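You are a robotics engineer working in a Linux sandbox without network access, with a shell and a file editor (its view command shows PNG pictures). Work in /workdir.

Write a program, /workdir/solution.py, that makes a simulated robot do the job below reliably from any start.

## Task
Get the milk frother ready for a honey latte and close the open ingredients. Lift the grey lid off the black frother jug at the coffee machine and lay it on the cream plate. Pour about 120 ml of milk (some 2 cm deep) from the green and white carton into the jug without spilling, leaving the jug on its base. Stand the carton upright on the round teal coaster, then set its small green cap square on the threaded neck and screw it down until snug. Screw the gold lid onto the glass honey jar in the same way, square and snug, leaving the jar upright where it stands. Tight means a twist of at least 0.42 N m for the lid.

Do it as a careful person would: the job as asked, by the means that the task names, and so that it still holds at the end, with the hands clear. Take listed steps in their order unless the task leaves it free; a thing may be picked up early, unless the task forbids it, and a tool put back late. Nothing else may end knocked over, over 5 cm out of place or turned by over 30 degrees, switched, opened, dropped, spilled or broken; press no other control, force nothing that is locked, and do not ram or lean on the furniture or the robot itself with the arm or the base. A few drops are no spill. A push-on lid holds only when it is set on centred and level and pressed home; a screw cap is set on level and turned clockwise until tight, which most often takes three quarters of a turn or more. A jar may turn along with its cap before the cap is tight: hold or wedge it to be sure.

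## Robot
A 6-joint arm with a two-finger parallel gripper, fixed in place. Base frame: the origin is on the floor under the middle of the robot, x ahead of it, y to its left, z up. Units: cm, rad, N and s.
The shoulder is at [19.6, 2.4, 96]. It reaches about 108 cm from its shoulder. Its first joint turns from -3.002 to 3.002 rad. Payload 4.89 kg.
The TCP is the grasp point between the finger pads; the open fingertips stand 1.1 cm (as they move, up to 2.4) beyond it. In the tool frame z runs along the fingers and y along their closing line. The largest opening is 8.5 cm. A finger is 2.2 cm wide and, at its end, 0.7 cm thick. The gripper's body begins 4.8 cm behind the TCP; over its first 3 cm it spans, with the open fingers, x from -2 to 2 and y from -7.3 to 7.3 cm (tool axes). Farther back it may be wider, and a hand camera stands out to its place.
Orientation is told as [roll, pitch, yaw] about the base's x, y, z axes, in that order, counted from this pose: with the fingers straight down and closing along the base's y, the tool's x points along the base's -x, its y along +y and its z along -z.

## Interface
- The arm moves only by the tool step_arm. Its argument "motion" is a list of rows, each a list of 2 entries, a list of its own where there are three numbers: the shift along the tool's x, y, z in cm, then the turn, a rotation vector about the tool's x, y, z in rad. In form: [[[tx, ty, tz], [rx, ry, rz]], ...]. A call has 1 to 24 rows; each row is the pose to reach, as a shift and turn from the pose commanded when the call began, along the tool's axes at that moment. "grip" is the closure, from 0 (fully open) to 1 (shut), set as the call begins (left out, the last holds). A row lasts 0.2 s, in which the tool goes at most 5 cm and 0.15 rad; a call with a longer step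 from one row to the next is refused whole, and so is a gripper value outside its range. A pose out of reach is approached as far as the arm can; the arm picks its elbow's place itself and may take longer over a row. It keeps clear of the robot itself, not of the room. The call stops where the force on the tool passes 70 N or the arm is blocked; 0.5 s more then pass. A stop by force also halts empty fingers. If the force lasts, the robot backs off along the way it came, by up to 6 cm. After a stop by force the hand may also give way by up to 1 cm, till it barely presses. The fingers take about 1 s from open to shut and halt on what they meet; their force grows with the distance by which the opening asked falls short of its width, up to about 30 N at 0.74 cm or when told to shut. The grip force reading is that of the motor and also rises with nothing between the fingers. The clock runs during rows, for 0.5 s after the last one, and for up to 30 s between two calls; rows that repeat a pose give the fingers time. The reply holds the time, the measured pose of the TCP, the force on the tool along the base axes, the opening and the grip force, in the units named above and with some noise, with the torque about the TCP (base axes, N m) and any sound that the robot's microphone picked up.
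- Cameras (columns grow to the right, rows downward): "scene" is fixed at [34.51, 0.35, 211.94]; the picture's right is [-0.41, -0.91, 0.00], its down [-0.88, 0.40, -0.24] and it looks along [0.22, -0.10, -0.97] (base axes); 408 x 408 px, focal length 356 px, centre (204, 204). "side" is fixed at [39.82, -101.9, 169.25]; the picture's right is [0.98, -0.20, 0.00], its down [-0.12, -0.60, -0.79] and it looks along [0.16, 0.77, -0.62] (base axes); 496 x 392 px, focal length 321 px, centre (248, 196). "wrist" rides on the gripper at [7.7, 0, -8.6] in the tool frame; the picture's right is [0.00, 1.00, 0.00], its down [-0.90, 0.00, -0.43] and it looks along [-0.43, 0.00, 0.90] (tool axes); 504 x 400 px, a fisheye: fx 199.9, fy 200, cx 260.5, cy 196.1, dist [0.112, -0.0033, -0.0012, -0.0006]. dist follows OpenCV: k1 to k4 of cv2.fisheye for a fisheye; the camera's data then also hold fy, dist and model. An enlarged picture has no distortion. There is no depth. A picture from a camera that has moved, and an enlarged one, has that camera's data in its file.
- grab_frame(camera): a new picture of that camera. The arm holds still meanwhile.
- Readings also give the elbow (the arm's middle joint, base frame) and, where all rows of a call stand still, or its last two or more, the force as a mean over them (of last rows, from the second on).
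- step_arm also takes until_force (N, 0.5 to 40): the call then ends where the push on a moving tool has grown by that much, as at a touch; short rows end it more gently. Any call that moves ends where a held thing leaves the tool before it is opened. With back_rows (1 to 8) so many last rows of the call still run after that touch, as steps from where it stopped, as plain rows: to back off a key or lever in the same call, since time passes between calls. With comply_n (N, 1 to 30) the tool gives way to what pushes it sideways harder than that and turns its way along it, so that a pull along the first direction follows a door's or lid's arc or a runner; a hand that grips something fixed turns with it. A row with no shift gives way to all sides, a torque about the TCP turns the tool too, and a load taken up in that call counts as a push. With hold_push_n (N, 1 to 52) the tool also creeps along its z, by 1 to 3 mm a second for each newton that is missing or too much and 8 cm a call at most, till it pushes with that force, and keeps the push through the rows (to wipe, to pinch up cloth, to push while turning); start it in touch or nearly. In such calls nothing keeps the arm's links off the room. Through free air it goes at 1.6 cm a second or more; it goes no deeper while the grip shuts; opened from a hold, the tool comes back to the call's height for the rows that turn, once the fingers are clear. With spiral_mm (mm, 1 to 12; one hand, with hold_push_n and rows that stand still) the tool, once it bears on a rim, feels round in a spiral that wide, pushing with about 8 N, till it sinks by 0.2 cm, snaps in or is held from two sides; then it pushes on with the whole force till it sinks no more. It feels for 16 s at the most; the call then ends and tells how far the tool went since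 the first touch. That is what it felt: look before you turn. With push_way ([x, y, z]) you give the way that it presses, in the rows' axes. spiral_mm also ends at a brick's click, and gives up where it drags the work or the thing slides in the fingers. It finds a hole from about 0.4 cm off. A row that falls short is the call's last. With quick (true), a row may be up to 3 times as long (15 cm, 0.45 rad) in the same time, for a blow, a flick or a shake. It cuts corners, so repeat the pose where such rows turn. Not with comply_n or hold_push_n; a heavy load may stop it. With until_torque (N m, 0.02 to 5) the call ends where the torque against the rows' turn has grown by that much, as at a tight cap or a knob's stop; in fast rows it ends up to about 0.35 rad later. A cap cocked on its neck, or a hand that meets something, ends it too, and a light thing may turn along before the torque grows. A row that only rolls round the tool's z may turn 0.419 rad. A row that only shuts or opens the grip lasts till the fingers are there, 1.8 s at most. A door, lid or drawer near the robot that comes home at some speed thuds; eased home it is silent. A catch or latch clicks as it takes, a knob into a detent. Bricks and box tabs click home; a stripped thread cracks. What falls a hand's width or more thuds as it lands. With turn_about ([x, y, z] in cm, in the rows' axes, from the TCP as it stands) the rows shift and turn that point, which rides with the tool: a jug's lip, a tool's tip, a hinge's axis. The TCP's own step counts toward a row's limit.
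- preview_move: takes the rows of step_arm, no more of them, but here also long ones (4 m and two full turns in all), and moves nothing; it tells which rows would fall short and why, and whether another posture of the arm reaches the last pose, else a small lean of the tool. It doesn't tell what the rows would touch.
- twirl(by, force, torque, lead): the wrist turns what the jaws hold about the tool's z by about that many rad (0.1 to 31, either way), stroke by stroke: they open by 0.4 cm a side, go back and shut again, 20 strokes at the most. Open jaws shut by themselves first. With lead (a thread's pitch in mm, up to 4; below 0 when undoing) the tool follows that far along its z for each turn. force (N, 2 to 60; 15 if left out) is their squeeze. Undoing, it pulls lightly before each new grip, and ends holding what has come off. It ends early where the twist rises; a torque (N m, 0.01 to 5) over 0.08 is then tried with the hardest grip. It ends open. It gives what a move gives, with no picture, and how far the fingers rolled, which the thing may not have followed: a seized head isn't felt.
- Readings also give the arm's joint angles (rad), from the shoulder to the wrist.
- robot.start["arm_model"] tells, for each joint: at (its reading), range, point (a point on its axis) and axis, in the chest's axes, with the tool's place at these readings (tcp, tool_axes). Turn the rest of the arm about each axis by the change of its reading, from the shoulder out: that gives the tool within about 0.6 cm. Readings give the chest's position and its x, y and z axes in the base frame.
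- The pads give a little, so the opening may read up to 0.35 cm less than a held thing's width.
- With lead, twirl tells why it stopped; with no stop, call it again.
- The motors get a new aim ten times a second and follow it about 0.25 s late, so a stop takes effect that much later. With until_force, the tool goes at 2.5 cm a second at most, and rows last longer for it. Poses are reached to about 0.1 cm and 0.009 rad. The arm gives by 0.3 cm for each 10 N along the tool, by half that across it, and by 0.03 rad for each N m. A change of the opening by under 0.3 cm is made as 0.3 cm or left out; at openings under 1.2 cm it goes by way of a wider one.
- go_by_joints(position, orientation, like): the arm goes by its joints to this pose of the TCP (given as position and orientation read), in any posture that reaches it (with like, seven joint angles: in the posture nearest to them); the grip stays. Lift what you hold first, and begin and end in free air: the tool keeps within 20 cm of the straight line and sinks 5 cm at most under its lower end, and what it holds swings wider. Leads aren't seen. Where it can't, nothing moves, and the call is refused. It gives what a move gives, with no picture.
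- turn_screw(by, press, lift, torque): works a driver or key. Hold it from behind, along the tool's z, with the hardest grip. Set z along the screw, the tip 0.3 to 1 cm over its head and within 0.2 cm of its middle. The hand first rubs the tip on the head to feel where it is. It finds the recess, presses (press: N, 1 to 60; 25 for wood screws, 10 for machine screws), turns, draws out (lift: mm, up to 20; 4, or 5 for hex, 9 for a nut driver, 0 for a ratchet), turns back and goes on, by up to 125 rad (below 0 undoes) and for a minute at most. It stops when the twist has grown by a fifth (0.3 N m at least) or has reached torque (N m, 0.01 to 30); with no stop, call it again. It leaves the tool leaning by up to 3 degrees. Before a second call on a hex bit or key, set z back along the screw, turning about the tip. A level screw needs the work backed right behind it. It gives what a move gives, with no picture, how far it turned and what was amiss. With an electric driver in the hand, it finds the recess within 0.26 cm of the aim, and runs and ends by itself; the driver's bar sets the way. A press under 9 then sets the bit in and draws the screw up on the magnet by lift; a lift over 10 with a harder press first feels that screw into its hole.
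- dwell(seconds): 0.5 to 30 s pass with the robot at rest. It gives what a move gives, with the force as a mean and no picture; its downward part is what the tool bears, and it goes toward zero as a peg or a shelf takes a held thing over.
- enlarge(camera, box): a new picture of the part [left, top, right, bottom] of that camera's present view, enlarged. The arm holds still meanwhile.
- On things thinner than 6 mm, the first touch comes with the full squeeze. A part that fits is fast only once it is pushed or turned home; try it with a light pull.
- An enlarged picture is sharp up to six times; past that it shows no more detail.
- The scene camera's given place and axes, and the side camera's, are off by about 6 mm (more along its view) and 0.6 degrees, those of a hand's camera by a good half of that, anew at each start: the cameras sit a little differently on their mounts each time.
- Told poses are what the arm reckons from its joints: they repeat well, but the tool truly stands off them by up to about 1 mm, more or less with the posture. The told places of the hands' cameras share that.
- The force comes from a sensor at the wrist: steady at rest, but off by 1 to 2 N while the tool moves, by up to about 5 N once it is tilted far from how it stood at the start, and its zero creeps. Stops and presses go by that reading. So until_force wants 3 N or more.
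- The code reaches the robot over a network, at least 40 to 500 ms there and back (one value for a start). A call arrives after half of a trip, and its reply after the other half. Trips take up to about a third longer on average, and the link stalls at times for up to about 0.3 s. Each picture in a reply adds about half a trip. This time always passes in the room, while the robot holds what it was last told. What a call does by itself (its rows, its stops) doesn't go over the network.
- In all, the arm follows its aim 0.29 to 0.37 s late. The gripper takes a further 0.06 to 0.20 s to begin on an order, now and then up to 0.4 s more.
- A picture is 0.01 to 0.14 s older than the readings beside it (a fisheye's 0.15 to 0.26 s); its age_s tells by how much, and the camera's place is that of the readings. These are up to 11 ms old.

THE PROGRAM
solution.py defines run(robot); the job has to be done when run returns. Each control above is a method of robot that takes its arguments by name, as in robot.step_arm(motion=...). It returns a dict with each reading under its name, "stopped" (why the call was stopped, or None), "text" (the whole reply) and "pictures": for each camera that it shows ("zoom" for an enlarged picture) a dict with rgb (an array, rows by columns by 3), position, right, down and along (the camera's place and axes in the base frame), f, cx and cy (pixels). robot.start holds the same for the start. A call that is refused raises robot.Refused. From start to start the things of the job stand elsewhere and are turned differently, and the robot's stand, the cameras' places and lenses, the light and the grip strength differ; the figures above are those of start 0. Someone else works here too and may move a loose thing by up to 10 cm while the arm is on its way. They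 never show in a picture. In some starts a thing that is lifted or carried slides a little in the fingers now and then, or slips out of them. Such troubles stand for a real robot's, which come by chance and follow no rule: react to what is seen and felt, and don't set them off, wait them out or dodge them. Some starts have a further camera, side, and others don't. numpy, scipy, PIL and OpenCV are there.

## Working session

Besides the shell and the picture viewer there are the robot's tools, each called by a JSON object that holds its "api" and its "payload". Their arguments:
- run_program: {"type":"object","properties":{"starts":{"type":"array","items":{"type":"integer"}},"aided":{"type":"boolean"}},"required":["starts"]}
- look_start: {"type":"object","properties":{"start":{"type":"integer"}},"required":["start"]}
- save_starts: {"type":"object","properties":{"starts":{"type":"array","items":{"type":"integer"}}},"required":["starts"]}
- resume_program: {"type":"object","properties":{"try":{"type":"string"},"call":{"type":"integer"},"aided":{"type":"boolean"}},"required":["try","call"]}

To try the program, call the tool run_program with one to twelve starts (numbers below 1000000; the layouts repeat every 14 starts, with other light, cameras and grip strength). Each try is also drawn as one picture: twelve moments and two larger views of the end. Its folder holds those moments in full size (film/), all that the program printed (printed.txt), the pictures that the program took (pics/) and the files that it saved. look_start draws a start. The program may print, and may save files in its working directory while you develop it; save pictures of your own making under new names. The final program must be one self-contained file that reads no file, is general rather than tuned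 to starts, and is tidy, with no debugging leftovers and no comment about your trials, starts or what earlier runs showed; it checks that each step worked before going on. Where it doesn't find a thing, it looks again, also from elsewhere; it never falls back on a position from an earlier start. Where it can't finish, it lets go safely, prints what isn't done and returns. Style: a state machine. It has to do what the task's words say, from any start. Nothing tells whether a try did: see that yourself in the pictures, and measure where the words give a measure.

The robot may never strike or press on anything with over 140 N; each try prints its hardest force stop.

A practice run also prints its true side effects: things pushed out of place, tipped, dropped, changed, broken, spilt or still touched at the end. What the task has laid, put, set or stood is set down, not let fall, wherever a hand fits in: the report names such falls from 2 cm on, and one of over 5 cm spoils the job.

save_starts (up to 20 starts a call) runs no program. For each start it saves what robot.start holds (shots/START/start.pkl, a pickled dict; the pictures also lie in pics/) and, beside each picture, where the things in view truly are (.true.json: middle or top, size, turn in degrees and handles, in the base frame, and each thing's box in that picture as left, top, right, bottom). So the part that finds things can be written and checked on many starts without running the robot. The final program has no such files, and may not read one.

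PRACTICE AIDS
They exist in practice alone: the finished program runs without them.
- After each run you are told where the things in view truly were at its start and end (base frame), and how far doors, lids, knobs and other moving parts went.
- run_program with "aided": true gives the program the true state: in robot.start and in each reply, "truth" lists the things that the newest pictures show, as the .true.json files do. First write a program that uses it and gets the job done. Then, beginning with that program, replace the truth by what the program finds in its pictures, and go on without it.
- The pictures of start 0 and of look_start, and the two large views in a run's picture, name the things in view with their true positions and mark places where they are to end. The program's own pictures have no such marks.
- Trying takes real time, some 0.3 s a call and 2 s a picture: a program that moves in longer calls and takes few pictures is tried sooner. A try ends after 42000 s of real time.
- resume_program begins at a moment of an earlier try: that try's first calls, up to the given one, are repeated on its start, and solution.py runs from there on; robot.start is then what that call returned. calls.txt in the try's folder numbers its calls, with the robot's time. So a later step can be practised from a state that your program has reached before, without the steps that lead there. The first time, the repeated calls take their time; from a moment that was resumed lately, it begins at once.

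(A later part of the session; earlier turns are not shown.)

```bash
cd /workdir && cat dev/core.py
```

```text
"""Gets a milk frother ready, then closes the milk carton and the honey jar.

A state machine (Job) goes through the steps. Everything is found with the wrist camera, and looked
at again just before it is touched. Lengths are in cm, angles in rad, forces in N.
"""
import collections
import contextlib
import copy
import heapq
import math
from typing import Callable, NamedTuple

import cv2
import numpy as np
from scipy import ndimage
from scipy.spatial.transform import Rotation

COUNTER = 91.5                       # height of the worktop
WORKTOP = (28.0, 104.0, -78.0, 32.0)  # the part of it that is searched: x from, to, y from, to
TRAVEL = 124.0                       # TCP height that clears everything loose on the worktop
OPEN = 8.52                          # largest opening of the fingers
UP = np.array([0.0, 0.0, 1.0])
DOWNWARD = math.pi / 2               # pitch of a hand that points straight down


class Trouble(Exception):
    """A step did not work out; the state machine decides what to do about it."""


# ---------------------------------------------------------------- geometry

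def turn(vector):
    return Rotation.from_rotvec(vector).as_matrix()


def heading(azimuth):
    return np.array([math.cos(azimuth), math.sin(azimuth), 0.0])


def hand(azimuth, pitch=DOWNWARD):
    """Tool axes of a hand that faces `azimuth` and points `pitch` below the horizontal."""
    return turn([0, 0, azimuth]) @ turn([0, pitch - DOWNWARD, 0]) @ np.diag([-1.0, 1.0, -1.0])


def at(xy, z):
    return np.array([xy[0], xy[1], z], float)


def gap(a, b):
    """Distance of two places on the floor plan."""
    return math.hypot(a[0] - b[0], a[1] - b[1])


def wrap(angle, period=2 * math.pi):
    return (angle + period / 2) % period - period / 2


def tip_reach(opening):
    """How far the fingertips stand beyond the TCP: they swing on 5.7 cm links."""
    return math.sqrt(5.7 ** 2 - (opening / 2 - 0.55) ** 2) - 3.24


class Stance(NamedTuple):
    """A pose of the tool in which the fingers close along a level line."""
    position: np.ndarray
    azimuth: float
    pitch: float = DOWNWARD

    @property
    def pose(self):
        return self.position, hand(self.azimuth, self.pitch)

    def shifted(self, shift):
        return self._replace(position=self.position + shift)

    def toward(self, other, part):
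        return Stance(*(mine + part * (theirs - mine) for mine, theirs in zip(self, other)))

    def span(self, other):
        """Distance and turn to another stance."""
        return (np.linalg.norm(other.position - self.position),
                math.hypot(other.azimuth - self.azimuth, other.pitch - self.pitch))

    def line(self, other, stride=4.0, swing=0.125):
        """Poses on the way to another stance, easing in and out."""
        length, angle = self.span(other)
        count = math.ceil(max(length / stride, angle / swing)) + 2
        speed = np.minimum(np.minimum(np.arange(1, count + 1), np.arange(count, 0, -1)), 2.0)
        return [self.toward(other, part).pose for part in np.cumsum(speed) / speed.sum()]


# ---------------------------------------------------------------- the arm's shape

SHOULDER = np.array([6.0, 0.0, 96.0])
MAST = [-8.5, -16.5, 2.5, 250.0]     # the robot's own mast: x, y, radius, top
JOINT_LOW = np.array([-1.8, -1.6, 0.2, -1.1, 0.3, -2.98])
JOINT_HIGH = np.array([2.9, 1.9, 2.78, 4.7, 2.47, 2.98])
HAND_BALLS = np.array([             # x, y, z, radius in the tool frame, without the fingers
    [0, 0, -6.9, 2.2], [0, 0, -12, 4.0], [0, 0, -16, 4.0], [0, 0, -20, 4.0], [0, 0, -24.2, 5.2],
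    [8.0, 0, -9.9, 2.1], [5.0, 0, -11.2, 1.2], [-4.3, 0, -10.2, 2.7]])


def solve_arm(position, axes):
    """Joint angles and link balls (x, y, z, radius) for a tool pose, or None if out of reach."""
    wrist = position - 24.2 * axes[:, 2] - SHOULDER
    spread = math.hypot(wrist[0], wrist[1])
    if spread < 17:
        return None
    q1 = math.atan2(wrist[1], wrist[0]) - math.asin(13.4 / spread)
    out, across = heading(q1), heading(q1 + math.pi / 2)
    link = np.cross(axes[:, 2], across)
    link /= np.linalg.norm(link) + 1e-9
    hub = wrist - 10.0 * link - 12.7 * across
    ahead, above = hub @ out, hub[2]
    bend = (ahead ** 2 + above ** 2 - 42.5 ** 2 - 39.2 ** 2) / (2 * 42.5 * 39.2)
    if abs(bend) > 1:
        return None
    q3 = math.acos(bend)
    q2 = math.atan2(ahead, above) - math.atan2(39.2 * math.sin(q3), 42.5 + 39.2 * bend)
    q4 = q2 + q3 - math.atan2(-link[2], link @ out)
    q5 = math.acos(np.clip(axes[:, 2] @ across, -1, 1))
    q6 = math.atan2(-axes[:, 0] @ np.cross(axes[:, 2], link), -axes[:, 0] @ link)
    elbow = 42.5 * (math.sin(q2) * out + math.cos(q2) * UP) + 0.7 * across
    corner = wrist - 10.0 * link
    balls = [np.r_[SHOULDER + hub + (elbow - hub) * k, 5.0] for k in (0, 0.2, 0.4, 0.6, 0.8, 1)]
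    balls += [np.r_[SHOULDER + p, 5.2] for p in (corner, (corner + hub) / 2, (corner + wrist) / 2)]
    balls += [np.r_[SHOULDER + 13.1 * across + elbow * k, 6.2] for k in (0.6, 0.8, 1)]
    return np.array([q1, q2, q3, q4, q5, q6]), np.array(balls)


def outward(place):
    """The azimuth from the robot to a place."""
    return math.atan2(place[1], place[0] - SHOULDER[0])


def wrist_azimuth(place):
    """The azimuth of a hand that points down over a place, with the last joint at zero."""
    return outward(place) - math.asin(13.4 / max(gap(place, SHOULDER), 17.0))


def stance_at(position, azimuth, pitch=DOWNWARD):
    """A stance whose azimuth is counted so that the last joint stays within half a turn of zero."""
    solved = solve_arm(position, hand(azimuth, pitch))
    rough = solved[0][0] - solved[0][5] if solved else 0.0
    return Stance(position, rough + wrap(azimuth - rough), pitch)


class Obstacles:
    """Upright cylinders (x, y, radius, top) and boxes (low corner, high corner) that the arm must miss."""

    def __init__(self, posts, boxes, opening, load):
        self.posts = np.array(posts, float).reshape(-1, 4)
        self.boxes = np.array(boxes, float).reshape(-1, 2, 3)
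        half = opening / 2
        fingers = [[0, side * y, z, r] for side in (-1, 1)
                   for y, z, r in ((half + 0.4, 0.4, 1.3), (half + 1.3, -2.8, 2.0), (5.3, -7.0, 2.2))]
        self.hand = np.vstack([HAND_BALLS, fingers, np.reshape(load, (-1, 4))])
        self.load = slice(len(HAND_BALLS) + len(fingers), None)

    def distance(self, balls):
        centre, radius = balls[:, None, :3], balls[:, 3:]
        outside = np.maximum(self.boxes[:, 0] - centre, centre - self.boxes[:, 1])
        beside = np.linalg.norm(centre[..., :2] - self.posts[:, :2], axis=2) - self.posts[:, 2]
        over = centre[..., 2] - self.posts[:, 3]
        to_boxes = np.linalg.norm(np.maximum(outside, 0), axis=2)
        to_posts = np.hypot(np.maximum(beside, 0), np.maximum(over, 0))
        return float((np.hstack([to_boxes, to_posts]) - radius).min(initial=99.0))

    def room(self, poses, least=-99.0):
        """Free room round the arm along the poses; -99 if one is out of reach or has less than `least`."""
        room = 99.0
        for position, axes in poses:
            solved = solve_arm(position, axes)
            if solved is None or np.any(solved[0] < JOINT_LOW) or np.any(solved[0] > JOINT_HIGH):
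                return -99.0
            links = solved[1]
            balls = np.c_[position + self.hand[:, :3] @ axes.T, self.hand[:, 3]]
            load = balls[self.load, None]
            to_arm = np.linalg.norm(load[..., :3] - links[:, :3], axis=2) - load[..., 3] - links[:, 3]
            room = min(room, (links[:, 2] - links[:, 3]).min() - COUNTER, to_arm.min(initial=99.0),
                       self.distance(np.vstack([links, balls])))
            if room < least:
                return -99.0
        return room

    def widened(self, poses):
        """The same obstacles, with each post up to 10 cm wider where that takes no room from these poses."""
        wide = copy.deepcopy(self)
        room = min(self.room(poses), 2.8)
        for post in wide.posts:
            for extra in (4.0, 3.0, 3.0):
                post[2] += extra
                if wide.room(poses) < room - 0.01:
                    post[2] -= extra
        return wide

    def choose(self, options, ample=3.0, least=0.3):
        """The first of the options (each a list of stances) with ample room, else the roomiest."""
        best = None
        for stances in options:
            poses = [stances[0].pose] + [pose for a, b in zip(stances, stances[1:]) for pose in a.line(b, 4.0, 0.3)]
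            room = self.room(poses, least)
            if room >= ample:
                return stances
            if room > least:
                best, least = stances, room
        if best is None:
            raise Trouble("there is no room for the hand")
        return best

    def route(self, start, goal, pitch=0.0):
        """The stances of a short, free way: straight, or over stops that are higher up, nearer to the robot
        and at least as steep as `pitch`. None if there is no such way."""
        needed = min(2.8, max(self.room([start.pose]), 0.0), self.room([goal.pose])) - 0.3
        if needed < -0.5:
            return None
        stops = [goal]
        for base in (start, goal, start.toward(goal, 0.5)):
            inward = -heading(outward(base.position))
            for back in (0, 8, 18):
                for height in {max(base.position[2], z) for z in (0, 108, 114, 120, TRAVEL + 2, 132)}:
                    position = at(base.position + back * inward, height)
                    stops += [Stance(position, end.azimuth, max(end.pitch, pitch)) for end in (start, goal)]
        stops = [stop for stop in stops if self.room([stop.pose]) >= needed]

        def cost(a, b):
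            length, angle = a.span(b)
            return length + 8 * angle + 8

        def extend(way, here, spent):
            for index, stop in enumerate(stops):
                total = spent + cost(here, stop)
                heapq.heappush(queue, (total + (cost(stop, goal) if index else 0), total, way + (index,)))

        queue, reached = [], set()
        extend((), start, 0.0)
        while queue:
            _, spent, way = heapq.heappop(queue)
            here, before = stops[way[-1]], stops[way[-2]] if len(way) > 1 else start
            if way[-1] in reached or self.room(before.line(here, 3.0), needed) < needed:
                continue
            if way[-1] == 0:
                return [stops[index] for index in way]
            reached.add(way[-1])
            extend(way, here, spent)
        return None


def coffee_corner(jug):
    """Boxes round the drawer stand, coffee machine, wall and shelf, which stand about the jug."""
    x, y = jug[:2]
    return [[[x - 11.5, y - 6.5, COUNTER], [x + 28, y + 24, 99.5]],
            [[x - 6.0, y + 8.5, COUNTER], [x + 27, y + 24, 131.5]],
            [[x - 40, y + 22.5, 0], [x + 40, y + 60, 250]],
            [[x - 33, y + 6.3, 155], [x + 30, y + 24, 180]],
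            [[x + 32, y - 150, 0], [x + 60, y + 24, 250]]]


# ---------------------------------------------------------------- moving

GIVE = 0.045                         # how far the tool stays behind its aim for each newton that it pushes


class Arm:
    """Moves given as poses in the base frame; keeps the latest readings."""

    def __init__(self, robot):
        self.robot = robot
        self.note(robot.start)
        self.aim = self.position, self.axes      # the commanded pose, from which rows count

    def note(self, reply):
        self.reply = reply
        self.position = np.array(reply["position"], float)
        self.axes = Rotation.from_euler("xyz", reply["orientation"]).as_matrix() @ hand(0)
        self.joints = np.delete(np.array(reply["joint angles"], float), 2)
        self.opening, self.squeeze, self.clock = reply["width"], reply["grip_force"], reply["clock"]

    @property
    def stance(self):
        """The present stance, its azimuth counted through whole turns as the last joint has made them."""
        rough = self.joints[0] - self.joints[5]
        azimuth = rough + wrap(math.atan2(-self.axes[0, 1], self.axes[1, 1]) - rough)
        return Stance(self.position, azimuth, math.atan2(-self.axes[2, 2], self.axes[:, 2] @ heading(azimuth)))

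    def move(self, poses, **options):
        """One call of step_arm, a pose a row; tells why it stopped early, if it did."""
        position, axes = self.aim
        rows = [[(axes.T @ (goal - position)).tolist(), Rotation.from_matrix(axes.T @ turned).as_rotvec().tolist()]
                for goal, turned in poses]
        self.note(self.robot.step_arm(motion=rows, **options))
        stopped = self.reply["stopped"]
        position, axes = poses[-1]
        shift, lean = self.position - position, Rotation.from_matrix(self.axes @ axes.T).as_rotvec()
        on_course = not stopped and np.linalg.norm(shift) < 0.25 and np.linalg.norm(lean) < 0.025
        trust = 0.25 if on_course else 1.0
        self.aim = position + trust * shift, turn(trust * lean) @ axes
        if "hold_push_n" in options and not stopped:
            self.aim = self.position + GIVE * options["hold_push_n"] * self.axes[:, 2], self.aim[1]
        return stopped

    def follow(self, poses):
        """Go through the poses, one a row; a stop on the way is trouble."""
        while poses:
            count = len(poses) if len(poses) <= 22 else min(22, len(poses) - 4)
            stopped = self.move(poses[:count])
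            if stopped:
                raise Trouble("the arm was " + stopped)
            poses = poses[count:]

    def go(self, *stances, stride=4.0):
        """Go in straight lines through the stances."""
        poses = [pose for a, b in zip((self.stance,) + stances, stances) for pose in a.line(b, stride)]
        self.follow(poses + poses[-1:])
        length, angle = self.stance.span(stances[-1])
        if length > 1.0 or angle > 0.06:
            raise Trouble("the arm fell short of its aim")

    def shift(self, shift, stride=1.5):
        """A short, straight move that may end early."""
        poses = self.stance.line(self.stance.shifted(shift), stride)
        self.move(poses + poses[-1:])

    def feel(self, shift, force, stride=0.25):
        """Creep along a shift until something pushes back; tells whether it did."""
        count = min(24, max(2, math.ceil(np.linalg.norm(shift) / stride)))
        position, axes = self.aim
        return bool(self.move([(position + shift * (k + 1) / count, axes) for k in range(count)], until_force=force))

    def twist(self, count, step, **options):
        """Rows that each roll the tool clockwise by `step`."""
        position, axes = self.aim
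        return self.move([(position, axes @ turn([0, 0, step * (k + 1)])) for k in range(count)], **options)

    def rest(self, count=2, **options):
        self.twist(count, 0.0, **options)

    def relax(self):
        """End a push, staying in place."""
        self.move([(self.position, self.axes)] * 2)

    def grip(self, opening):
        self.rest(grip=min(1.0, max(0.0, 1 - opening / OPEN)))

    def weight(self):
        """Downward force on the tool at rest."""
        self.rest()
        return -self.reply["mean force"][2]

    def weigh(self):
        """The same as a mean after moves up and down, since the sensor's error changes with each move."""
        weights = []
        for shift in (1.0, -1.0, 1.0, -1.0):
            self.shift(shift * UP)
            weights.append(self.weight())
        return np.mean(weights)
```

```bash
cd /workdir && cat dev/skills.py
```

```text
# ---------------------------------------------------------------- finding, holding and setting down

LOOKOUTS = ([((50, -42, 134), 0.0), ((56, -22, 134), 0.0), ((56, 0, 134), 0.0), ((66, 4, 130), 1.4)],
            [((60, 0, 128), -1.2), ((66, -20, 126), 0.6), ((44, -16, 130), -1.4), ((52, -46, 126), -0.9)])
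LOOSE = ("carton", "jar", "plate", "coaster", "gold lid", "cap")
SWING_PITCH = 0.7                    # from this pitch on, the wrist can swing the hand all the way round
AZIMUTHS = np.arange(0, 2 * math.pi, math.pi / 16)


class Hold(NamedTuple):
    """A thing in the fingers: how it was taken, and how it has slid since."""
    name: str
    opening: float
    grasp: Stance
    origin: np.ndarray               # the thing's place when it was taken
    view: View                       # how it looked then
    drop: float = 0.0
    lean: float = 0.0                # about the fingers' closing line

    @property
    def pitch(self):
        """The pitch of the hand at which the thing is upright."""
        return self.grasp.pitch - self.lean

    def slid(self, points):
        """Where points of the thing have gone, with the hand as it stood at the grasp."""
        position, axes = self.grasp.pose
        return position + (points - self.drop * UP - position) @ turn(self.lean * axes[:, 1]).T

    def in_hand(self, points):
        position, axes = self.grasp.pose
        return (self.slid(points) - position) @ axes

    def stance_for(self, place, azimuth):
        """The stance that brings the thing to a place."""
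        return stance_at(place - hand(azimuth, self.pitch) @ self.in_hand(self.origin), azimuth, self.pitch)


class Worker:
    """The arm and its camera, with what is known of the things on the worktop."""

    def __init__(self, robot):
        self.arm = Arm(robot)
        self.eyes = Eyes(self.arm)
        self.places = {}
        self.hold = None

    @property
    def held(self):
        return self.hold and self.hold.name

    @property
    def pitch(self):
        return self.hold.pitch if self.hold else DOWNWARD

    # ------------------------------------------------------------ getting about

    def obstacles(self, *ignored):
        posts = [[place[0], place[1], KINDS[name].radius, place[2] + KINDS[name].rise]
                 for name, place in self.places.items() if name not in ignored and name != self.held]
        boxes = coffee_corner(self.places["jug"]) if "jug" in self.places else []
        load = ()
        if self.hold:
            centres, size = KINDS[self.held].balls(self.hold.origin)
            load = [np.r_[centre, size] for centre in self.hold.in_hand(centres)]
        return Obstacles(posts + [MAST], boxes, self.arm.opening, load)

    def travel(self, goal):
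        """Go by a free way, with a wide berth round the things where there is room for it."""
        start, obstacles = self.arm.stance, self.obstacles()
        way = obstacles.widened([start.pose, goal.pose]).route(start, goal) or obstacles.route(start, goal) \
            or obstacles.route(start, goal, SWING_PITCH)
        if not way:
            raise Trouble("there is no free way for the arm")
        self.arm.go(*way)

    def facings(self, azimuth=None):
        """All azimuths, the nearest to this one (or to the present one) first."""
        azimuth = self.arm.stance.azimuth if azimuth is None else azimuth
        return sorted(azimuth + wrap(AZIMUTHS), key=lambda other: abs(other - azimuth))

    def hover(self, target, height, lead=0.0, facing=None):
        """Go to a place with a good view: about `height` over the target and `lead` beyond it.

        The carton in the hand hides what is straight ahead, so it is held off to one side.
        """
        facings = self.facings(facing)
        sides, lowest = ((16, -16), height) if self.held == "carton" else ((0,), 5)
        trials = sorted((abs(short) + abs(lower) + 4 * abs(azimuth - facings[0]), azimuth, short, lower, side)
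                        for azimuth in facings for short in (-4, 0, 4, 8, 12, 16, 20) for lower in (-8, -4, 0, 4, 8)
                        for side in sides if height - lower >= lowest)
        options = ([stance_at(target + turn(azimuth * UP) @ [lead - short, side, height - lower], azimuth, self.pitch)]
                   for _, azimuth, short, lower, side in trials)
        self.travel(self.obstacles().choose(options)[0])

    def descend(self, stance):
        """The last stretch to a grasp, on which nothing may be touched."""
        if self.arm.feel(stance.position - self.arm.aim[0], 6.0, 0.45):
            raise Trouble("something is in the way of the fingers")

    def back_off(self):
        """Lift what is held; with an empty hand, draw the fingers back."""
        way = UP if self.hold else -self.arm.axes[:, 2]
        for length in (8.0, 5.0, 3.0):
            if solve_arm(self.arm.position + (length + 1) * way, self.arm.axes):
                self.arm.shift(length * way)
                return

    # ------------------------------------------------------------ finding things

    def search(self, name, views):
        """The best place for a thing in these views, at the height where it was and on the worktop, or None."""
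        kind = KINDS[name]
        levels = {self.places[name][2], COUNTER + kind.depth} if name in self.places else {kind.floor + kind.depth}
        best, least = None, 1.1
        for level in levels:
            for point, score in candidates(name, views[3:] if name == "jug lid" else views, WORKTOP, level):
                fit = max((fit_outline(view, point, kind.edges, 1.5) for view in views), key=lambda fit: fit.support)
                if score + fit.support > least:
                    best, least = fit.centre, score + fit.support
        return best

    def survey(self, names):
        """Look over the whole worktop for these things, from further places if one doesn't show."""
        views = []
        for lookouts in LOOKOUTS:
            for position, azimuth in lookouts:
                lookout = stance_at(np.array(position, float), azimuth, self.pitch)
                if self.obstacles().room([lookout.pose]) > 1.0:
                    self.travel(lookout)
                views.append(self.eyes.view())
            found = {name: self.search(name, views) for name in names}
            self.places.update({name: place for name, place in found.items() if place is not None})
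            names = [name for name in names if found[name] is None]
            if not names:
                return
        raise Trouble("not found: " + ", ".join(names))

    def review(self, view):
        """Follow the loose things that this view shows to have been moved."""
        for name in self.places.keys() & set(LOOSE) - {self.held}:
            place, kind = self.places[name], KINDS[name]
            if fit_outline(view, place, kind.edges, 1.0).support < SURE:
                for point, score in candidates(name, [view], around(place, 13 + kind.radius), place[2]):
                    fit = fit_outline(view, point, kind.edges, 1.5)
                    if score > 0.7 and fit.support > 0.8 and gap(fit.centre, place) < 13:
                        self.places[name] = fit.centre
                        break

    def spot(self, name):
        """Measure a thing from here, searching round where it was; tells whether it was seen."""
        kind = KINDS[name]
        view = self.eyes.view()
        self.review(view)
        guesses = [self.places[name]]
        if kind.score:
            guesses += [point for point, _ in candidates(name, [view], around(guesses[0], 15), guesses[0][2])]
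        for guess in guesses:
            fit = self.eyes.measure(guess, kind.edges, 1.5)
            if fit.support > SURE:
                self.places[name] = fit.centre
                return True
        return False

    def locate(self, name, height, lead=0.0, facing=None):
        """Measure a thing from close by; where it doesn't show, look from other sides and then everywhere."""
        misses = 0
        for _ in range(7):
            place = self.places[name]
            self.hover(place, height + 6 * (misses % 3), lead, facing)
            if self.spot(name):
                if gap(place, self.places[name]) < 2.5:
                    return self.places[name]
                continue
            misses += 1
            facing = self.arm.stance.azimuth + 2.0
            if misses == 3 and KINDS[name].score:
                self.survey([name])
        raise Trouble(f"the {name} can't be seen")

    def confirm(self, name):
        """A last look before touching a thing: it has to be where it was."""
        fit = self.eyes.measure(self.places[name], KINDS[name].edges)
        if fit.support < SURE:
            raise Trouble(f"the {name} is no longer where it was")
        self.places[name] = fit.centre
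        return fit.centre

    # ------------------------------------------------------------ holding things

    def take_hold(self, name, width):
        """The fingers have been shut on a thing, which they have drawn to their middle: check that and note it."""
        if abs(self.arm.opening - width) > 0.3 or self.arm.squeeze < 10:
            self.arm.grip(width + 2.5)
            raise Trouble(f"the fingers missed the {name}")
        across = self.arm.axes[:, 1]
        origin = self.places[name] - across * (across @ (self.places[name] - self.arm.position))
        view = self.eyes.view() if name == "carton" else self.eyes.zoom(origin, KINDS[name].radius + 1.0)
        self.hold = Hold(name, self.arm.opening, self.arm.stance, origin, view)

    def held_place(self):
        return self.arm.position + self.arm.axes @ self.hold.in_hand(self.hold.origin)

    def holding(self):
        return abs(self.arm.opening - self.hold.opening) < 0.6 and self.arm.squeeze > 4

    def check_hold(self):
        if not self.holding():
            raise Trouble(f"the {self.held} has left the fingers")

    def release(self, margin=3.0):
        self.places[self.held] = self.held_place()
        opening, self.hold = self.hold.opening + margin, None
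        self.arm.grip(opening)

    def carry_over(self, place, facing, *under):
        """Bring the held thing over a place; gives the azimuth with which it is to be set down there."""
        rests = (self.hold.stance_for(place, azimuth) for azimuth in self.facings(facing))
        above = self.obstacles(*under).choose(
            [rest.shifted(7 * UP), rest, rest.shifted(-8 * rest.pose[1][:, 2])] for rest in rests)[0]
        self.travel(above)
        self.check_hold()
        return above.azimuth

    def set_down(self, place, azimuth):
        """Lower the held thing until it stands at a place, let go and draw back."""
        name = self.held
        self.arm.go(self.hold.stance_for(place + 3.5 * UP, azimuth), stride=2.0)
        for _ in range(3):
            touched = self.arm.feel((place[2] - 2.0 - self.held_place()[2]) * UP, 4.5)
            self.check_hold()
            if self.held_place()[2] < place[2] + 0.8:
                break
        if not touched or self.held_place()[2] > place[2] + 2.0:
            raise Trouble(f"the {name} found no footing where it should")
        self.release()
        self.places[name][2] = place[2]
        self.back_off()
```

```bash
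cd /workdir && cat dev/job.py
```

```text
# ---------------------------------------------------------------- the job

ATTEMPTS = 5                         # how often a state may be entered
KNOB_PITCH, KNOB_WIDTH = math.radians(60), 2.55
PLATE_FLOOR = COUNTER + 0.5
CARTON_PITCH, CARTON_WIDTH, CARTON_GRASP = math.radians(27), 6.65, 12.0
CARTON_SQUEEZE = 22.0                # holds the full carton without crushing it
PALM, PALM_PUSH = 4.7, 52.0          # how far the palm lies behind the TCP, and how hard it presses
TIGHT = 0.48                         # N m on the gold lid: what the task asks, and the sensor's error on top
STEPS = ("lay the jug's lid on the plate", "pour 120 ml of milk into the jug", "stand the carton on the coaster",
         "screw the cap onto the carton", "screw the gold lid tight onto the jar")
LID_LAID, MILK_POURED, CARTON_STOOD, CAP_SCREWED, JAR_CLOSED = STEPS


class Top(NamedTuple):
    """A screw top and what it goes on."""
    name: str
    vessel: str
    width: float
    grasp: float                     # height of the TCP over the top's place
    mouth: float                     # height of that place over the vessel's, with the top on the rim
    entry: float                     # how far it slips over the rim before the thread takes
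    push: float                      # keeps the vessel from turning along
    snug: float                      # N m
    edge: Edge                       # shows against any background while it is held


CAP = Top("cap", "carton", 2.7, 1.6, 1.0, 0.45, 22.0, 0.12, Edge(1.35, -0.95, greenness, 0, 0.85))
GOLD_LID = Top("gold lid", "jar", 6.05, 0.7, 2.9, 0.83, 18.0, 0.14, Edge(2.98, 0, yellowness, 2.0))


class Job(Worker):
    """The state machine: each state is a method that does one step, checks it and returns the next state."""

    def __init__(self, robot):
        super().__init__(robot)
        self.done = set()
        self.failed = None           # the state that last ran into trouble
        self.strength = None         # the fingers' full force
        self.in_carton = None        # ml
        self.in_jug = 0.0

    def run(self):
        state, visits = self.find_things, collections.Counter()
        while state:
            visits[state] += 1
            if visits[state] > ATTEMPTS and state != self.recover:
                state = self.give_up
            try:
                state = state()
            except (Trouble, self.arm.robot.Refused) as trouble:
                print(f"{state.__name__}: {trouble}")
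                self.failed, state = state, self.give_up if state == self.recover else self.recover
        missing = [step for step in STEPS if step not in self.done]
        print("Not done: " + "; ".join(missing) if missing else f"Done, with {self.in_jug:.0f} ml in the jug.")

    # ------------------------------------------------------------ states: getting ready

    def find_things(self):
        self.survey([name for name, kind in KINDS.items() if kind.score and name not in self.places])
        self.places["jug"] = at(self.places["jug lid"], COUNTER + KINDS["jug"].depth)
        return self.calibrate_camera

    def calibrate_camera(self):
        """The carton's neck, seen at several turns of the hand, tells where the camera truly sits."""
        neck = self.locate("carton", 9.0)
        spots = [neck - back * heading(outward(neck)) + height * UP for back in range(0, 9, 2) for height in (6.5, 5)]
        turns = (-2.1, 0.0, 2.1) if self.arm.joints[5] > 0 else (2.1, 0.0, -2.1)
        stances = self.obstacles("carton").choose(
            [Stance(spot, wrist_azimuth(spot) + angle) for angle in turns] for spot in spots)
        shots = []
        for stance in stances:
            self.travel(stance)
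            shots.append((self.eyes.zoom(neck, 3.0).picture, self.arm.axes))
        self.places["carton"] = self.eyes.calibrate(shots, neck, KINDS["carton"].edges)
        return self.take_jug_lid

    # ------------------------------------------------------------ states: the jug's lid

    def take_jug_lid(self):
        self.arm.grip(KNOB_WIDTH + 3.0)
        lid = self.locate("jug lid", 9.0, -4.0, 0.8)
        if self.strength is None:
            self.places["jug"] = at(lid, self.places["jug"][2])
        grasps = (stance_at(lid + 3.1 * UP - 0.7 * heading(azimuth), azimuth, KNOB_PITCH)
                  for azimuth in self.facings(0.5))
        above, grasp = self.obstacles("jug lid", "jug", "plate").choose(
            [grasp.shifted(5 * UP), grasp] for grasp in grasps)
        self.travel(above)
        self.descend(grasp)
        self.arm.grip(0.0)
        self.take_hold("jug lid", KNOB_WIDTH)
        self.strength = self.arm.squeeze
        self.arm.shift(5 * UP)
        self.check_hold()
        return self.lay_jug_lid

    def lay_jug_lid(self):
        level = PLATE_FLOOR + KINDS["jug lid"].depth
        plate = self.locate("plate", 22.0, 0.0, outward(self.places["plate"]))
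        azimuth = self.carry_over(at(plate, level), None, "plate")
        self.set_down(at(self.confirm("plate"), level), azimuth)
        return self.check_jug_lid

    def check_jug_lid(self):
        if not self.spot("jug lid"):
            self.locate("jug lid", 12.0, -4.0)
        if gap(self.places["jug lid"], self.places["plate"]) > 2.5:
            return self.take_jug_lid
        self.done.add(LID_LAID)
        return self.take_carton

    # ------------------------------------------------------------ states: the milk

    def take_carton(self):
        self.arm.grip(OPEN)
        expected = self.places["carton"]
        neck = self.locate("carton", 9.0)
        stayed = self.failed == self.take_carton and gap(expected, neck) < 0.5
        foot = neck - CARTON_HEIGHT * UP
        yaw = square_yaw(self.eyes.zoom(neck, 7.0), foot + CARTON_BODY * UP, CARTON_HALF)
        faces = sorted(yaw + np.arange(4) * math.pi / 2, key=lambda face: abs(wrap(face - outward(neck) - 0.6)))
        grasps = [stance_at(foot + CARTON_GRASP * UP - 0.6 * heading(face), face, CARTON_PITCH) for face in faces]
        before, grasp, _ = self.obstacles("carton", "coaster").choose(
            ([grasp.shifted(-back * grasp.pose[1][:, 2]), grasp, grasp.shifted(7 * UP)]
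             for back in (9.0, 7.0) for grasp in grasps), ample=2.0)
        self.travel(before)
        empty_hand = self.arm.weigh()
        if face_contrast(self.eyes.view(), foot, grasp.azimuth, CARTON_HALF) < 1.8 and not stayed:
            raise Trouble("the carton is no longer where it was")
        self.arm.go(grasp, stride=2.0)
        self.squeeze_carton()
        self.take_hold("carton", CARTON_WIDTH)
        self.done.discard(CARTON_STOOD)
        self.arm.shift(6 * UP)
        self.check_hold()
        self.in_carton = (self.arm.weigh() - empty_hand - CARTON_TARE) / MILK_WEIGHT
        self.check_hold()
        return self.pour

    def pour(self):
        if not self.track_carton() or self.in_jug >= LEAST:
            return self.stand_carton
        wanted = DOSE - self.in_jug
        ready, steep = tilt_for(self.in_carton + 90), tilt_for(self.in_carton - wanted - SPARE)
        if self.obstacles("jug").room(self.tip(0, steep, 0.2)) < 0.3:
            raise Trouble("there is no room to pour")
        self.travel(stance_at(self.pouring_pose(0)[0], 0.0, self.pitch))
        if not self.track_carton():
            return self.stand_carton
        pause = 0
        try:
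            self.arm.follow(self.tip(0, ready, 0.09))
            self.track_carton()
            self.in_jug = DOSE
            self.arm.follow(self.tip(ready, steep, 0.1))
            pause = self.meter(wanted)
        finally:
            tilt = math.atan2(-self.arm.aim[1][2, 1], self.arm.aim[1][1, 1])
            dry = min(tilt, ready)
            self.arm.follow([self.arm.aim] * pause + self.tip(tilt, dry, 0.13) + self.tip(dry, 0, 0.09))
        return self.stand_carton

    def stand_carton(self):
        self.track_carton()
        facing = outward(self.places["coaster"])
        neck = self.locate("coaster", CARTON_GRASP + 6 + self.hold.drop, -10.0, facing) + CARTON_HEIGHT * UP
        azimuth = self.carry_over(neck, facing, "coaster")
        self.track_carton()
        self.set_down(neck, azimuth)
        return self.check_carton

    def check_carton(self):
        """The coaster has to show round the carton's foot, and the neck straight above."""
        foot = self.places["carton"] - CARTON_HEIGHT * UP
        coaster = fit_outline(self.eyes.view(), foot, [KINDS["coaster"].edges[0]._replace(far=1.3)], 2.0)
        if coaster.support < SURE or gap(self.locate("carton", 9.0), coaster.centre) > 1.8:
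            return self.take_carton
        self.done.add(CARTON_STOOD)
        return self.check_milk

    def check_milk(self):
        """Read the level in the jug; a reading far from what was metered needs a second one from another side."""
        amounts = [self.in_jug]
        for facing in (1.2, 0.0):
            rim = self.locate("jug", 7.0, -1.0, facing)
            amounts.append(milk_in_jug(self.eyes.zoom(rim - 4 * UP, 6.0), rim))
            if LEAST <= min(amounts) and max(amounts) <= MOST:
                amounts.append(amounts[-1])
                break
        self.in_jug = float(np.median(amounts))
        if self.in_jug < LEAST:
            return self.take_carton
        if self.in_jug <= MOST:
            self.done.add(MILK_POURED)
        return self.take_cap

    # ------------------------------------------------------------ states: the screw tops

    def take_cap(self):
        self.take_top(CAP)
        return self.screw_cap

    def screw_cap(self):
        if not self.screw_top(CAP):
            return self.give_up
        del self.places["cap"]
        self.done.add(CAP_SCREWED)
        return self.take_gold_lid

    def take_gold_lid(self):
        self.take_top(GOLD_LID)
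        return self.screw_gold_lid

    def screw_gold_lid(self):
        return self.tighten_gold_lid if self.screw_top(GOLD_LID) else self.give_up

    def tighten_gold_lid(self):
        """The palm turns the lid, pressing so hard that the jar stays put on the worktop."""
        self.arm.grip(OPEN)
        lid = self.locate("gold lid", 7.0)
        presses = (stance_at(lid - PALM * UP, azimuth) for azimuth in self.facings())
        above, press, _ = self.obstacles("jar", "gold lid").choose(
            [press.shifted(8 * UP), press, press._replace(azimuth=press.azimuth - 1.0)] for press in presses)
        self.travel(above)
        self.descend(press.shifted(1.5 * UP))
        if not self.arm.feel(-2.5 * UP, 6.0, 0.2) or self.arm.position[2] > press.position[2] + 0.6:
            raise Trouble("the palm doesn't lie on the gold lid")
        if not self.tighten(PALM_PUSH, TIGHT, 5):
            raise Trouble("the gold lid isn't tight yet")
        self.arm.relax()
        self.back_off()
        self.done.add(JAR_CLOSED)
        return self.withdraw

    # ------------------------------------------------------------ states: trouble, and the end

    def recover(self):
        """Get clear, then go back to the step that failed, or first fetch what has fallen from the fingers."""
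        self.arm.relax()
        if self.hold and not self.holding():
            name, origin = self.held, self.hold.origin
            self.release()
            near = gap(self.places[name], origin) < 4.0
            self.places[name][2] = origin[2] if near else COUNTER + KINDS[name].depth
        if self.obstacles().room([self.arm.stance.pose]) < 2.0:
            self.back_off()
        fetch = {self.lay_jug_lid: self.check_jug_lid, self.pour: self.take_carton, self.stand_carton: self.take_carton,
                 self.screw_cap: self.take_cap, self.screw_gold_lid: self.take_gold_lid}
        return self.failed if self.hold else fetch.get(self.failed, self.failed)

    def give_up(self):
        """Put what is held back where it came from."""
        with contextlib.suppress(Trouble, self.arm.robot.Refused):
            if self.hold:
                origin = self.hold.origin
                under = [name for name, place in self.places.items() if gap(place, origin) < 2.0]
                self.set_down(origin, self.carry_over(origin, self.hold.grasp.azimuth, *under))
        return self.withdraw

    def withdraw(self):
        with contextlib.suppress(Trouble, self.arm.robot.Refused):
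            self.travel(stance_at(np.array([45.0, -15.0, 132.0]), 0.0, self.pitch))

    # ------------------------------------------------------------ handling the carton

    def squeeze_carton(self):
        """The fingers' force follows from the opening asked, so correct that by the force that it gives."""
        opening, force = CARTON_WIDTH + 0.15, 0.0
        for tries_left in (3, 2, 1, 0):
            opening -= (0.74 / self.strength + 0.009) * (CARTON_SQUEEZE - force)
            self.arm.grip(opening)
            force = self.arm.squeeze
            firm = force > min(CARTON_SQUEEZE - 2.0, 0.82 * self.strength) or not tries_left
            if force < 4 or firm and force < CARTON_SQUEEZE + 3.0:
                return
            self.arm.grip(OPEN)

    def track_carton(self):
        """See from the carton's print how it has slid in the fingers; tells whether it still sits well."""
        self.check_hold()
        hold, view = self.hold._replace(drop=0.0, lean=0.0), self.eyes.repeat(self.hold.view)
        cell, side, below, above = 0.06, 6, 90, 30
        across, height = np.meshgrid(np.arange(-46 - side, 47 + side), np.arange(5 - below, 183 + above))
        face = np.dstack([np.full(across.shape, -CARTON_HALF), cell * across, cell * height - CARTON_HEIGHT])
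        face = hold.origin + face @ turn(hold.grasp.azimuth * UP).T
        pattern = markings(hold.view, face)[below:-above, side:-side]
        matches = []
        for lean in np.arange(-20, 21) / 100:
            seen = markings(view, hold._replace(lean=lean).slid(face))
            _, likeness, _, (_, row) = cv2.minMaxLoc(cv2.matchTemplate(seen, pattern, cv2.TM_CCOEFF_NORMED))
            matches.append((likeness - 2.0 * abs(lean - self.hold.lean), cell * (below - row), lean))
        likeness, drop, lean = max(matches)
        if likeness < 0.45:
            return False
        self.hold = hold._replace(drop=drop, lean=lean)
        return drop < 3.2 and abs(lean) < 0.15

    def pouring_pose(self, tilt):
        """Tool pose with the carton tipped toward the jug's middle, its lip low but its shoulder off the rim."""
        upright = hand(0, self.pitch)
        lip = self.hold.in_hand(self.hold.origin) + upright.T @ [0, SPOUT_BORE, 0]
        axes = turn([-tilt, 0, 0]) @ upright
        steep, early = max(tilt, 0.9), max(0.0, 1 - tilt / 0.9)
        height = 0.9 + (CARTON_HALF - SPOUT_BORE + 3.7 * max(math.cos(steep), 0)) / math.sin(steep)
        return self.places["jug"] + [0, -0.8 - 10 * early, height + 5 * early] - axes @ lip, axes

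    def tip(self, start, end, swing):
        count = math.ceil(abs(end - start) / swing)
        return [self.pouring_pose(tilt) for tilt in np.linspace(start, end, count + 1)[1:]]

    def meter(self, wanted):
        """Follow the falling weight while the milk runs; gives the rows that are left till the carton is to go back."""
        begun, excess = self.arm.clock - HEAD, wanted + SPARE
        times, weights = [], []
        while True:
            left = begun + time_to_pour(excess, wanted) - TAIL - self.arm.clock
            if left < 1.2:
                return max(0, round(left / 0.2))
            weights.append(self.arm.weight())
            times.append(self.arm.clock - begun - 0.6)
            excess = likely_excess(wanted + SPARE, times, weights)

    # ------------------------------------------------------------ handling the screw tops

    def take_top(self, top):
        self.arm.grip(top.width + 2.4)
        place = self.locate(top.name, 20.0)
        grasps = (stance_at(place + top.grasp * UP, azimuth) for azimuth in self.facings())
        under = [top.vessel] if place[2] > COUNTER + 5 else []
        above, grasp = self.obstacles(top.name, *under).choose([grasp.shifted(5 * UP), grasp] for grasp in grasps)
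        self.travel(above)
        self.descend(grasp._replace(position=self.confirm(top.name) + top.grasp * UP))
        self.arm.grip(0.0)
        self.take_hold(top.name, top.width)
        self.arm.shift(5 * UP)
        self.check_hold()

    def track_top(self, top):
        """See how far the top has slid along the fingers."""
        self.check_hold()
        first, now = (fit_height(view, self.hold.origin, top.edge)
                      for view in (self.hold.view, self.eyes.repeat(self.hold.view)))
        self.hold = self.hold._replace(drop=first - now)

    def screw_top(self, top):
        """Set the top on, turn it snug and let go. Tells False if it has jammed and won't come off again."""
        rim = self.find_mouth(top)
        middle = wrist_azimuth(rim)
        strokes = [(middle + 2.85, 5.75)] + [(middle + first, 2.6) for first in np.arange(2.85, -0.3, -0.5)]
        above, start, end = self.obstacles(top.vessel).choose(
            [start.shifted(height * UP), start, start._replace(azimuth=start.azimuth - sweep)]
            for azimuth, sweep in strokes for start in [self.hold.stance_for(rim, azimuth)] for height in (2.5, 1.5))
        self.travel(above)
        self.set_on(top, rim, start.azimuth)
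        if abs(self.hold.drop) > 0.25:
            self.regrip(top, start.azimuth)
        push = min(top.push, 0.63 * self.strength)
        snug = self.turn_down(top, push, start.azimuth, end.azimuth)
        if not snug and self.turn_back(push, start.azimuth):
            raise Trouble(f"the {top.name} didn't go on square")
        self.arm.relax()
        self.release(1.5)
        self.back_off()
        return snug

    def find_mouth(self, top):
        """The top's place on the vessel's rim, from two opposite sides so that the camera's errors cancel."""
        height, lead = top.mouth + top.grasp + 3.5, top.width + 0.5
        first = self.locate(top.vessel, height, lead, outward(self.places[top.vessel]) - 1.75)
        self.hover(first, height, lead, self.arm.stance.azimuth + math.pi)
        second = self.confirm(top.vessel)
        if gap(first, second) > 0.6:
            raise Trouble(f"the {top.vessel} is no longer where it was")
        self.places[top.vessel] = (first + second) / 2
        return self.places[top.vessel] + top.mouth * UP

    def set_on(self, top, rim, azimuth):
        """Lower the top over the neck. Where it lands on the rim, the torque tells which way to shift it."""
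        self.track_top(top)
        aim = rim
        for _ in range(4):
            self.arm.go(self.hold.stance_for(aim + 0.8 * UP, azimuth), stride=1.0)
            if not self.arm.feel(-2.7 * UP, 4.0, 0.15):
                raise Trouble(f"the {top.name} met nothing")
            before = np.r_[self.arm.reply["wrist_force"], self.arm.reply["torque"]]
            self.arm.rest(4, hold_push_n=10)
            force, torque = np.split(np.r_[self.arm.reply["wrist_force"], self.arm.reply["torque"]] - before, 2)
            self.track_top(top)
            if rim[2] - self.held_place()[2] > 0.5 * top.entry:
                return
            side = np.cross(UP, 100 * torque + (top.grasp + KINDS[top.name].depth) * np.cross(UP, force))
            aim = at(self.held_place() + 0.14 * side / (np.linalg.norm(side) + 1e-6), rim[2])
        raise Trouble(f"the {top.name} doesn't go over the neck")

    def regrip(self, top, azimuth):
        """Let go of the top where it sits on the neck, and take it anew."""
        self.arm.relax()
        self.release(1.5)
        self.arm.go(Stance(self.places[top.name] + top.grasp * UP, azimuth), stride=1.0)
        self.arm.grip(0.0)
        self.take_hold(top.name, top.width)

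    def turn_down(self, top, push, start, end):
        """Turn the top, in strokes from one azimuth to another; tells whether it ran down its thread and got snug."""
        self.arm.rest(4, hold_push_n=push)
        height, turned = self.arm.position[2], 0.0
        for _ in range(6):
            if self.arm.stance.azimuth - end < 0.6:
                self.regrip(top, start)
            before, twist = self.arm.stance.azimuth, self.arm.reply["torque"][2]
            stopped = self.arm.twist(min(24, int((before - end - 0.3) / 0.1)), 0.1, hold_push_n=push,
                                     until_torque=max(0.08, top.snug + 0.02 - twist))
            self.check_hold()
            snug = (stopped or self.arm.reply["torque"][2] > 0.8 * top.snug) and self.tighten(push, top.snug, 3)
            turned += before - self.arm.stance.azimuth
            if snug:
                return turned > 3.0 and height - self.arm.position[2] > 0.1
        return False

    def tighten(self, push, firm, steps):
        """Turn on in small steps under a push; tells whether two in a row took a firm twist."""
        self.arm.rest(math.ceil(3 + push / 6), hold_push_n=push)
        twists = [0.0]
        for _ in range(steps):
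            self.arm.twist(4, 0.025, hold_push_n=push)
            twists.append(self.arm.reply["torque"][2])
            if len(twists) > 2 and np.mean(twists[-2:]) >= firm:
                return True
        return False

    def turn_back(self, push, start):
        """Undo a top that went on badly and lift it a little; tells whether it came free."""
        for _ in range(3):
            count = min(24, int((start - self.arm.stance.azimuth) / 0.1))
            if count > 0:
                self.arm.twist(count, -0.1, hold_push_n=push)
        self.arm.relax()
        if not self.arm.feel(2.0 * UP, 3.0):
            return True
        self.arm.feel(-2.5 * UP, 4.0)
        return False


def run(robot):
    Job(robot).run()
```

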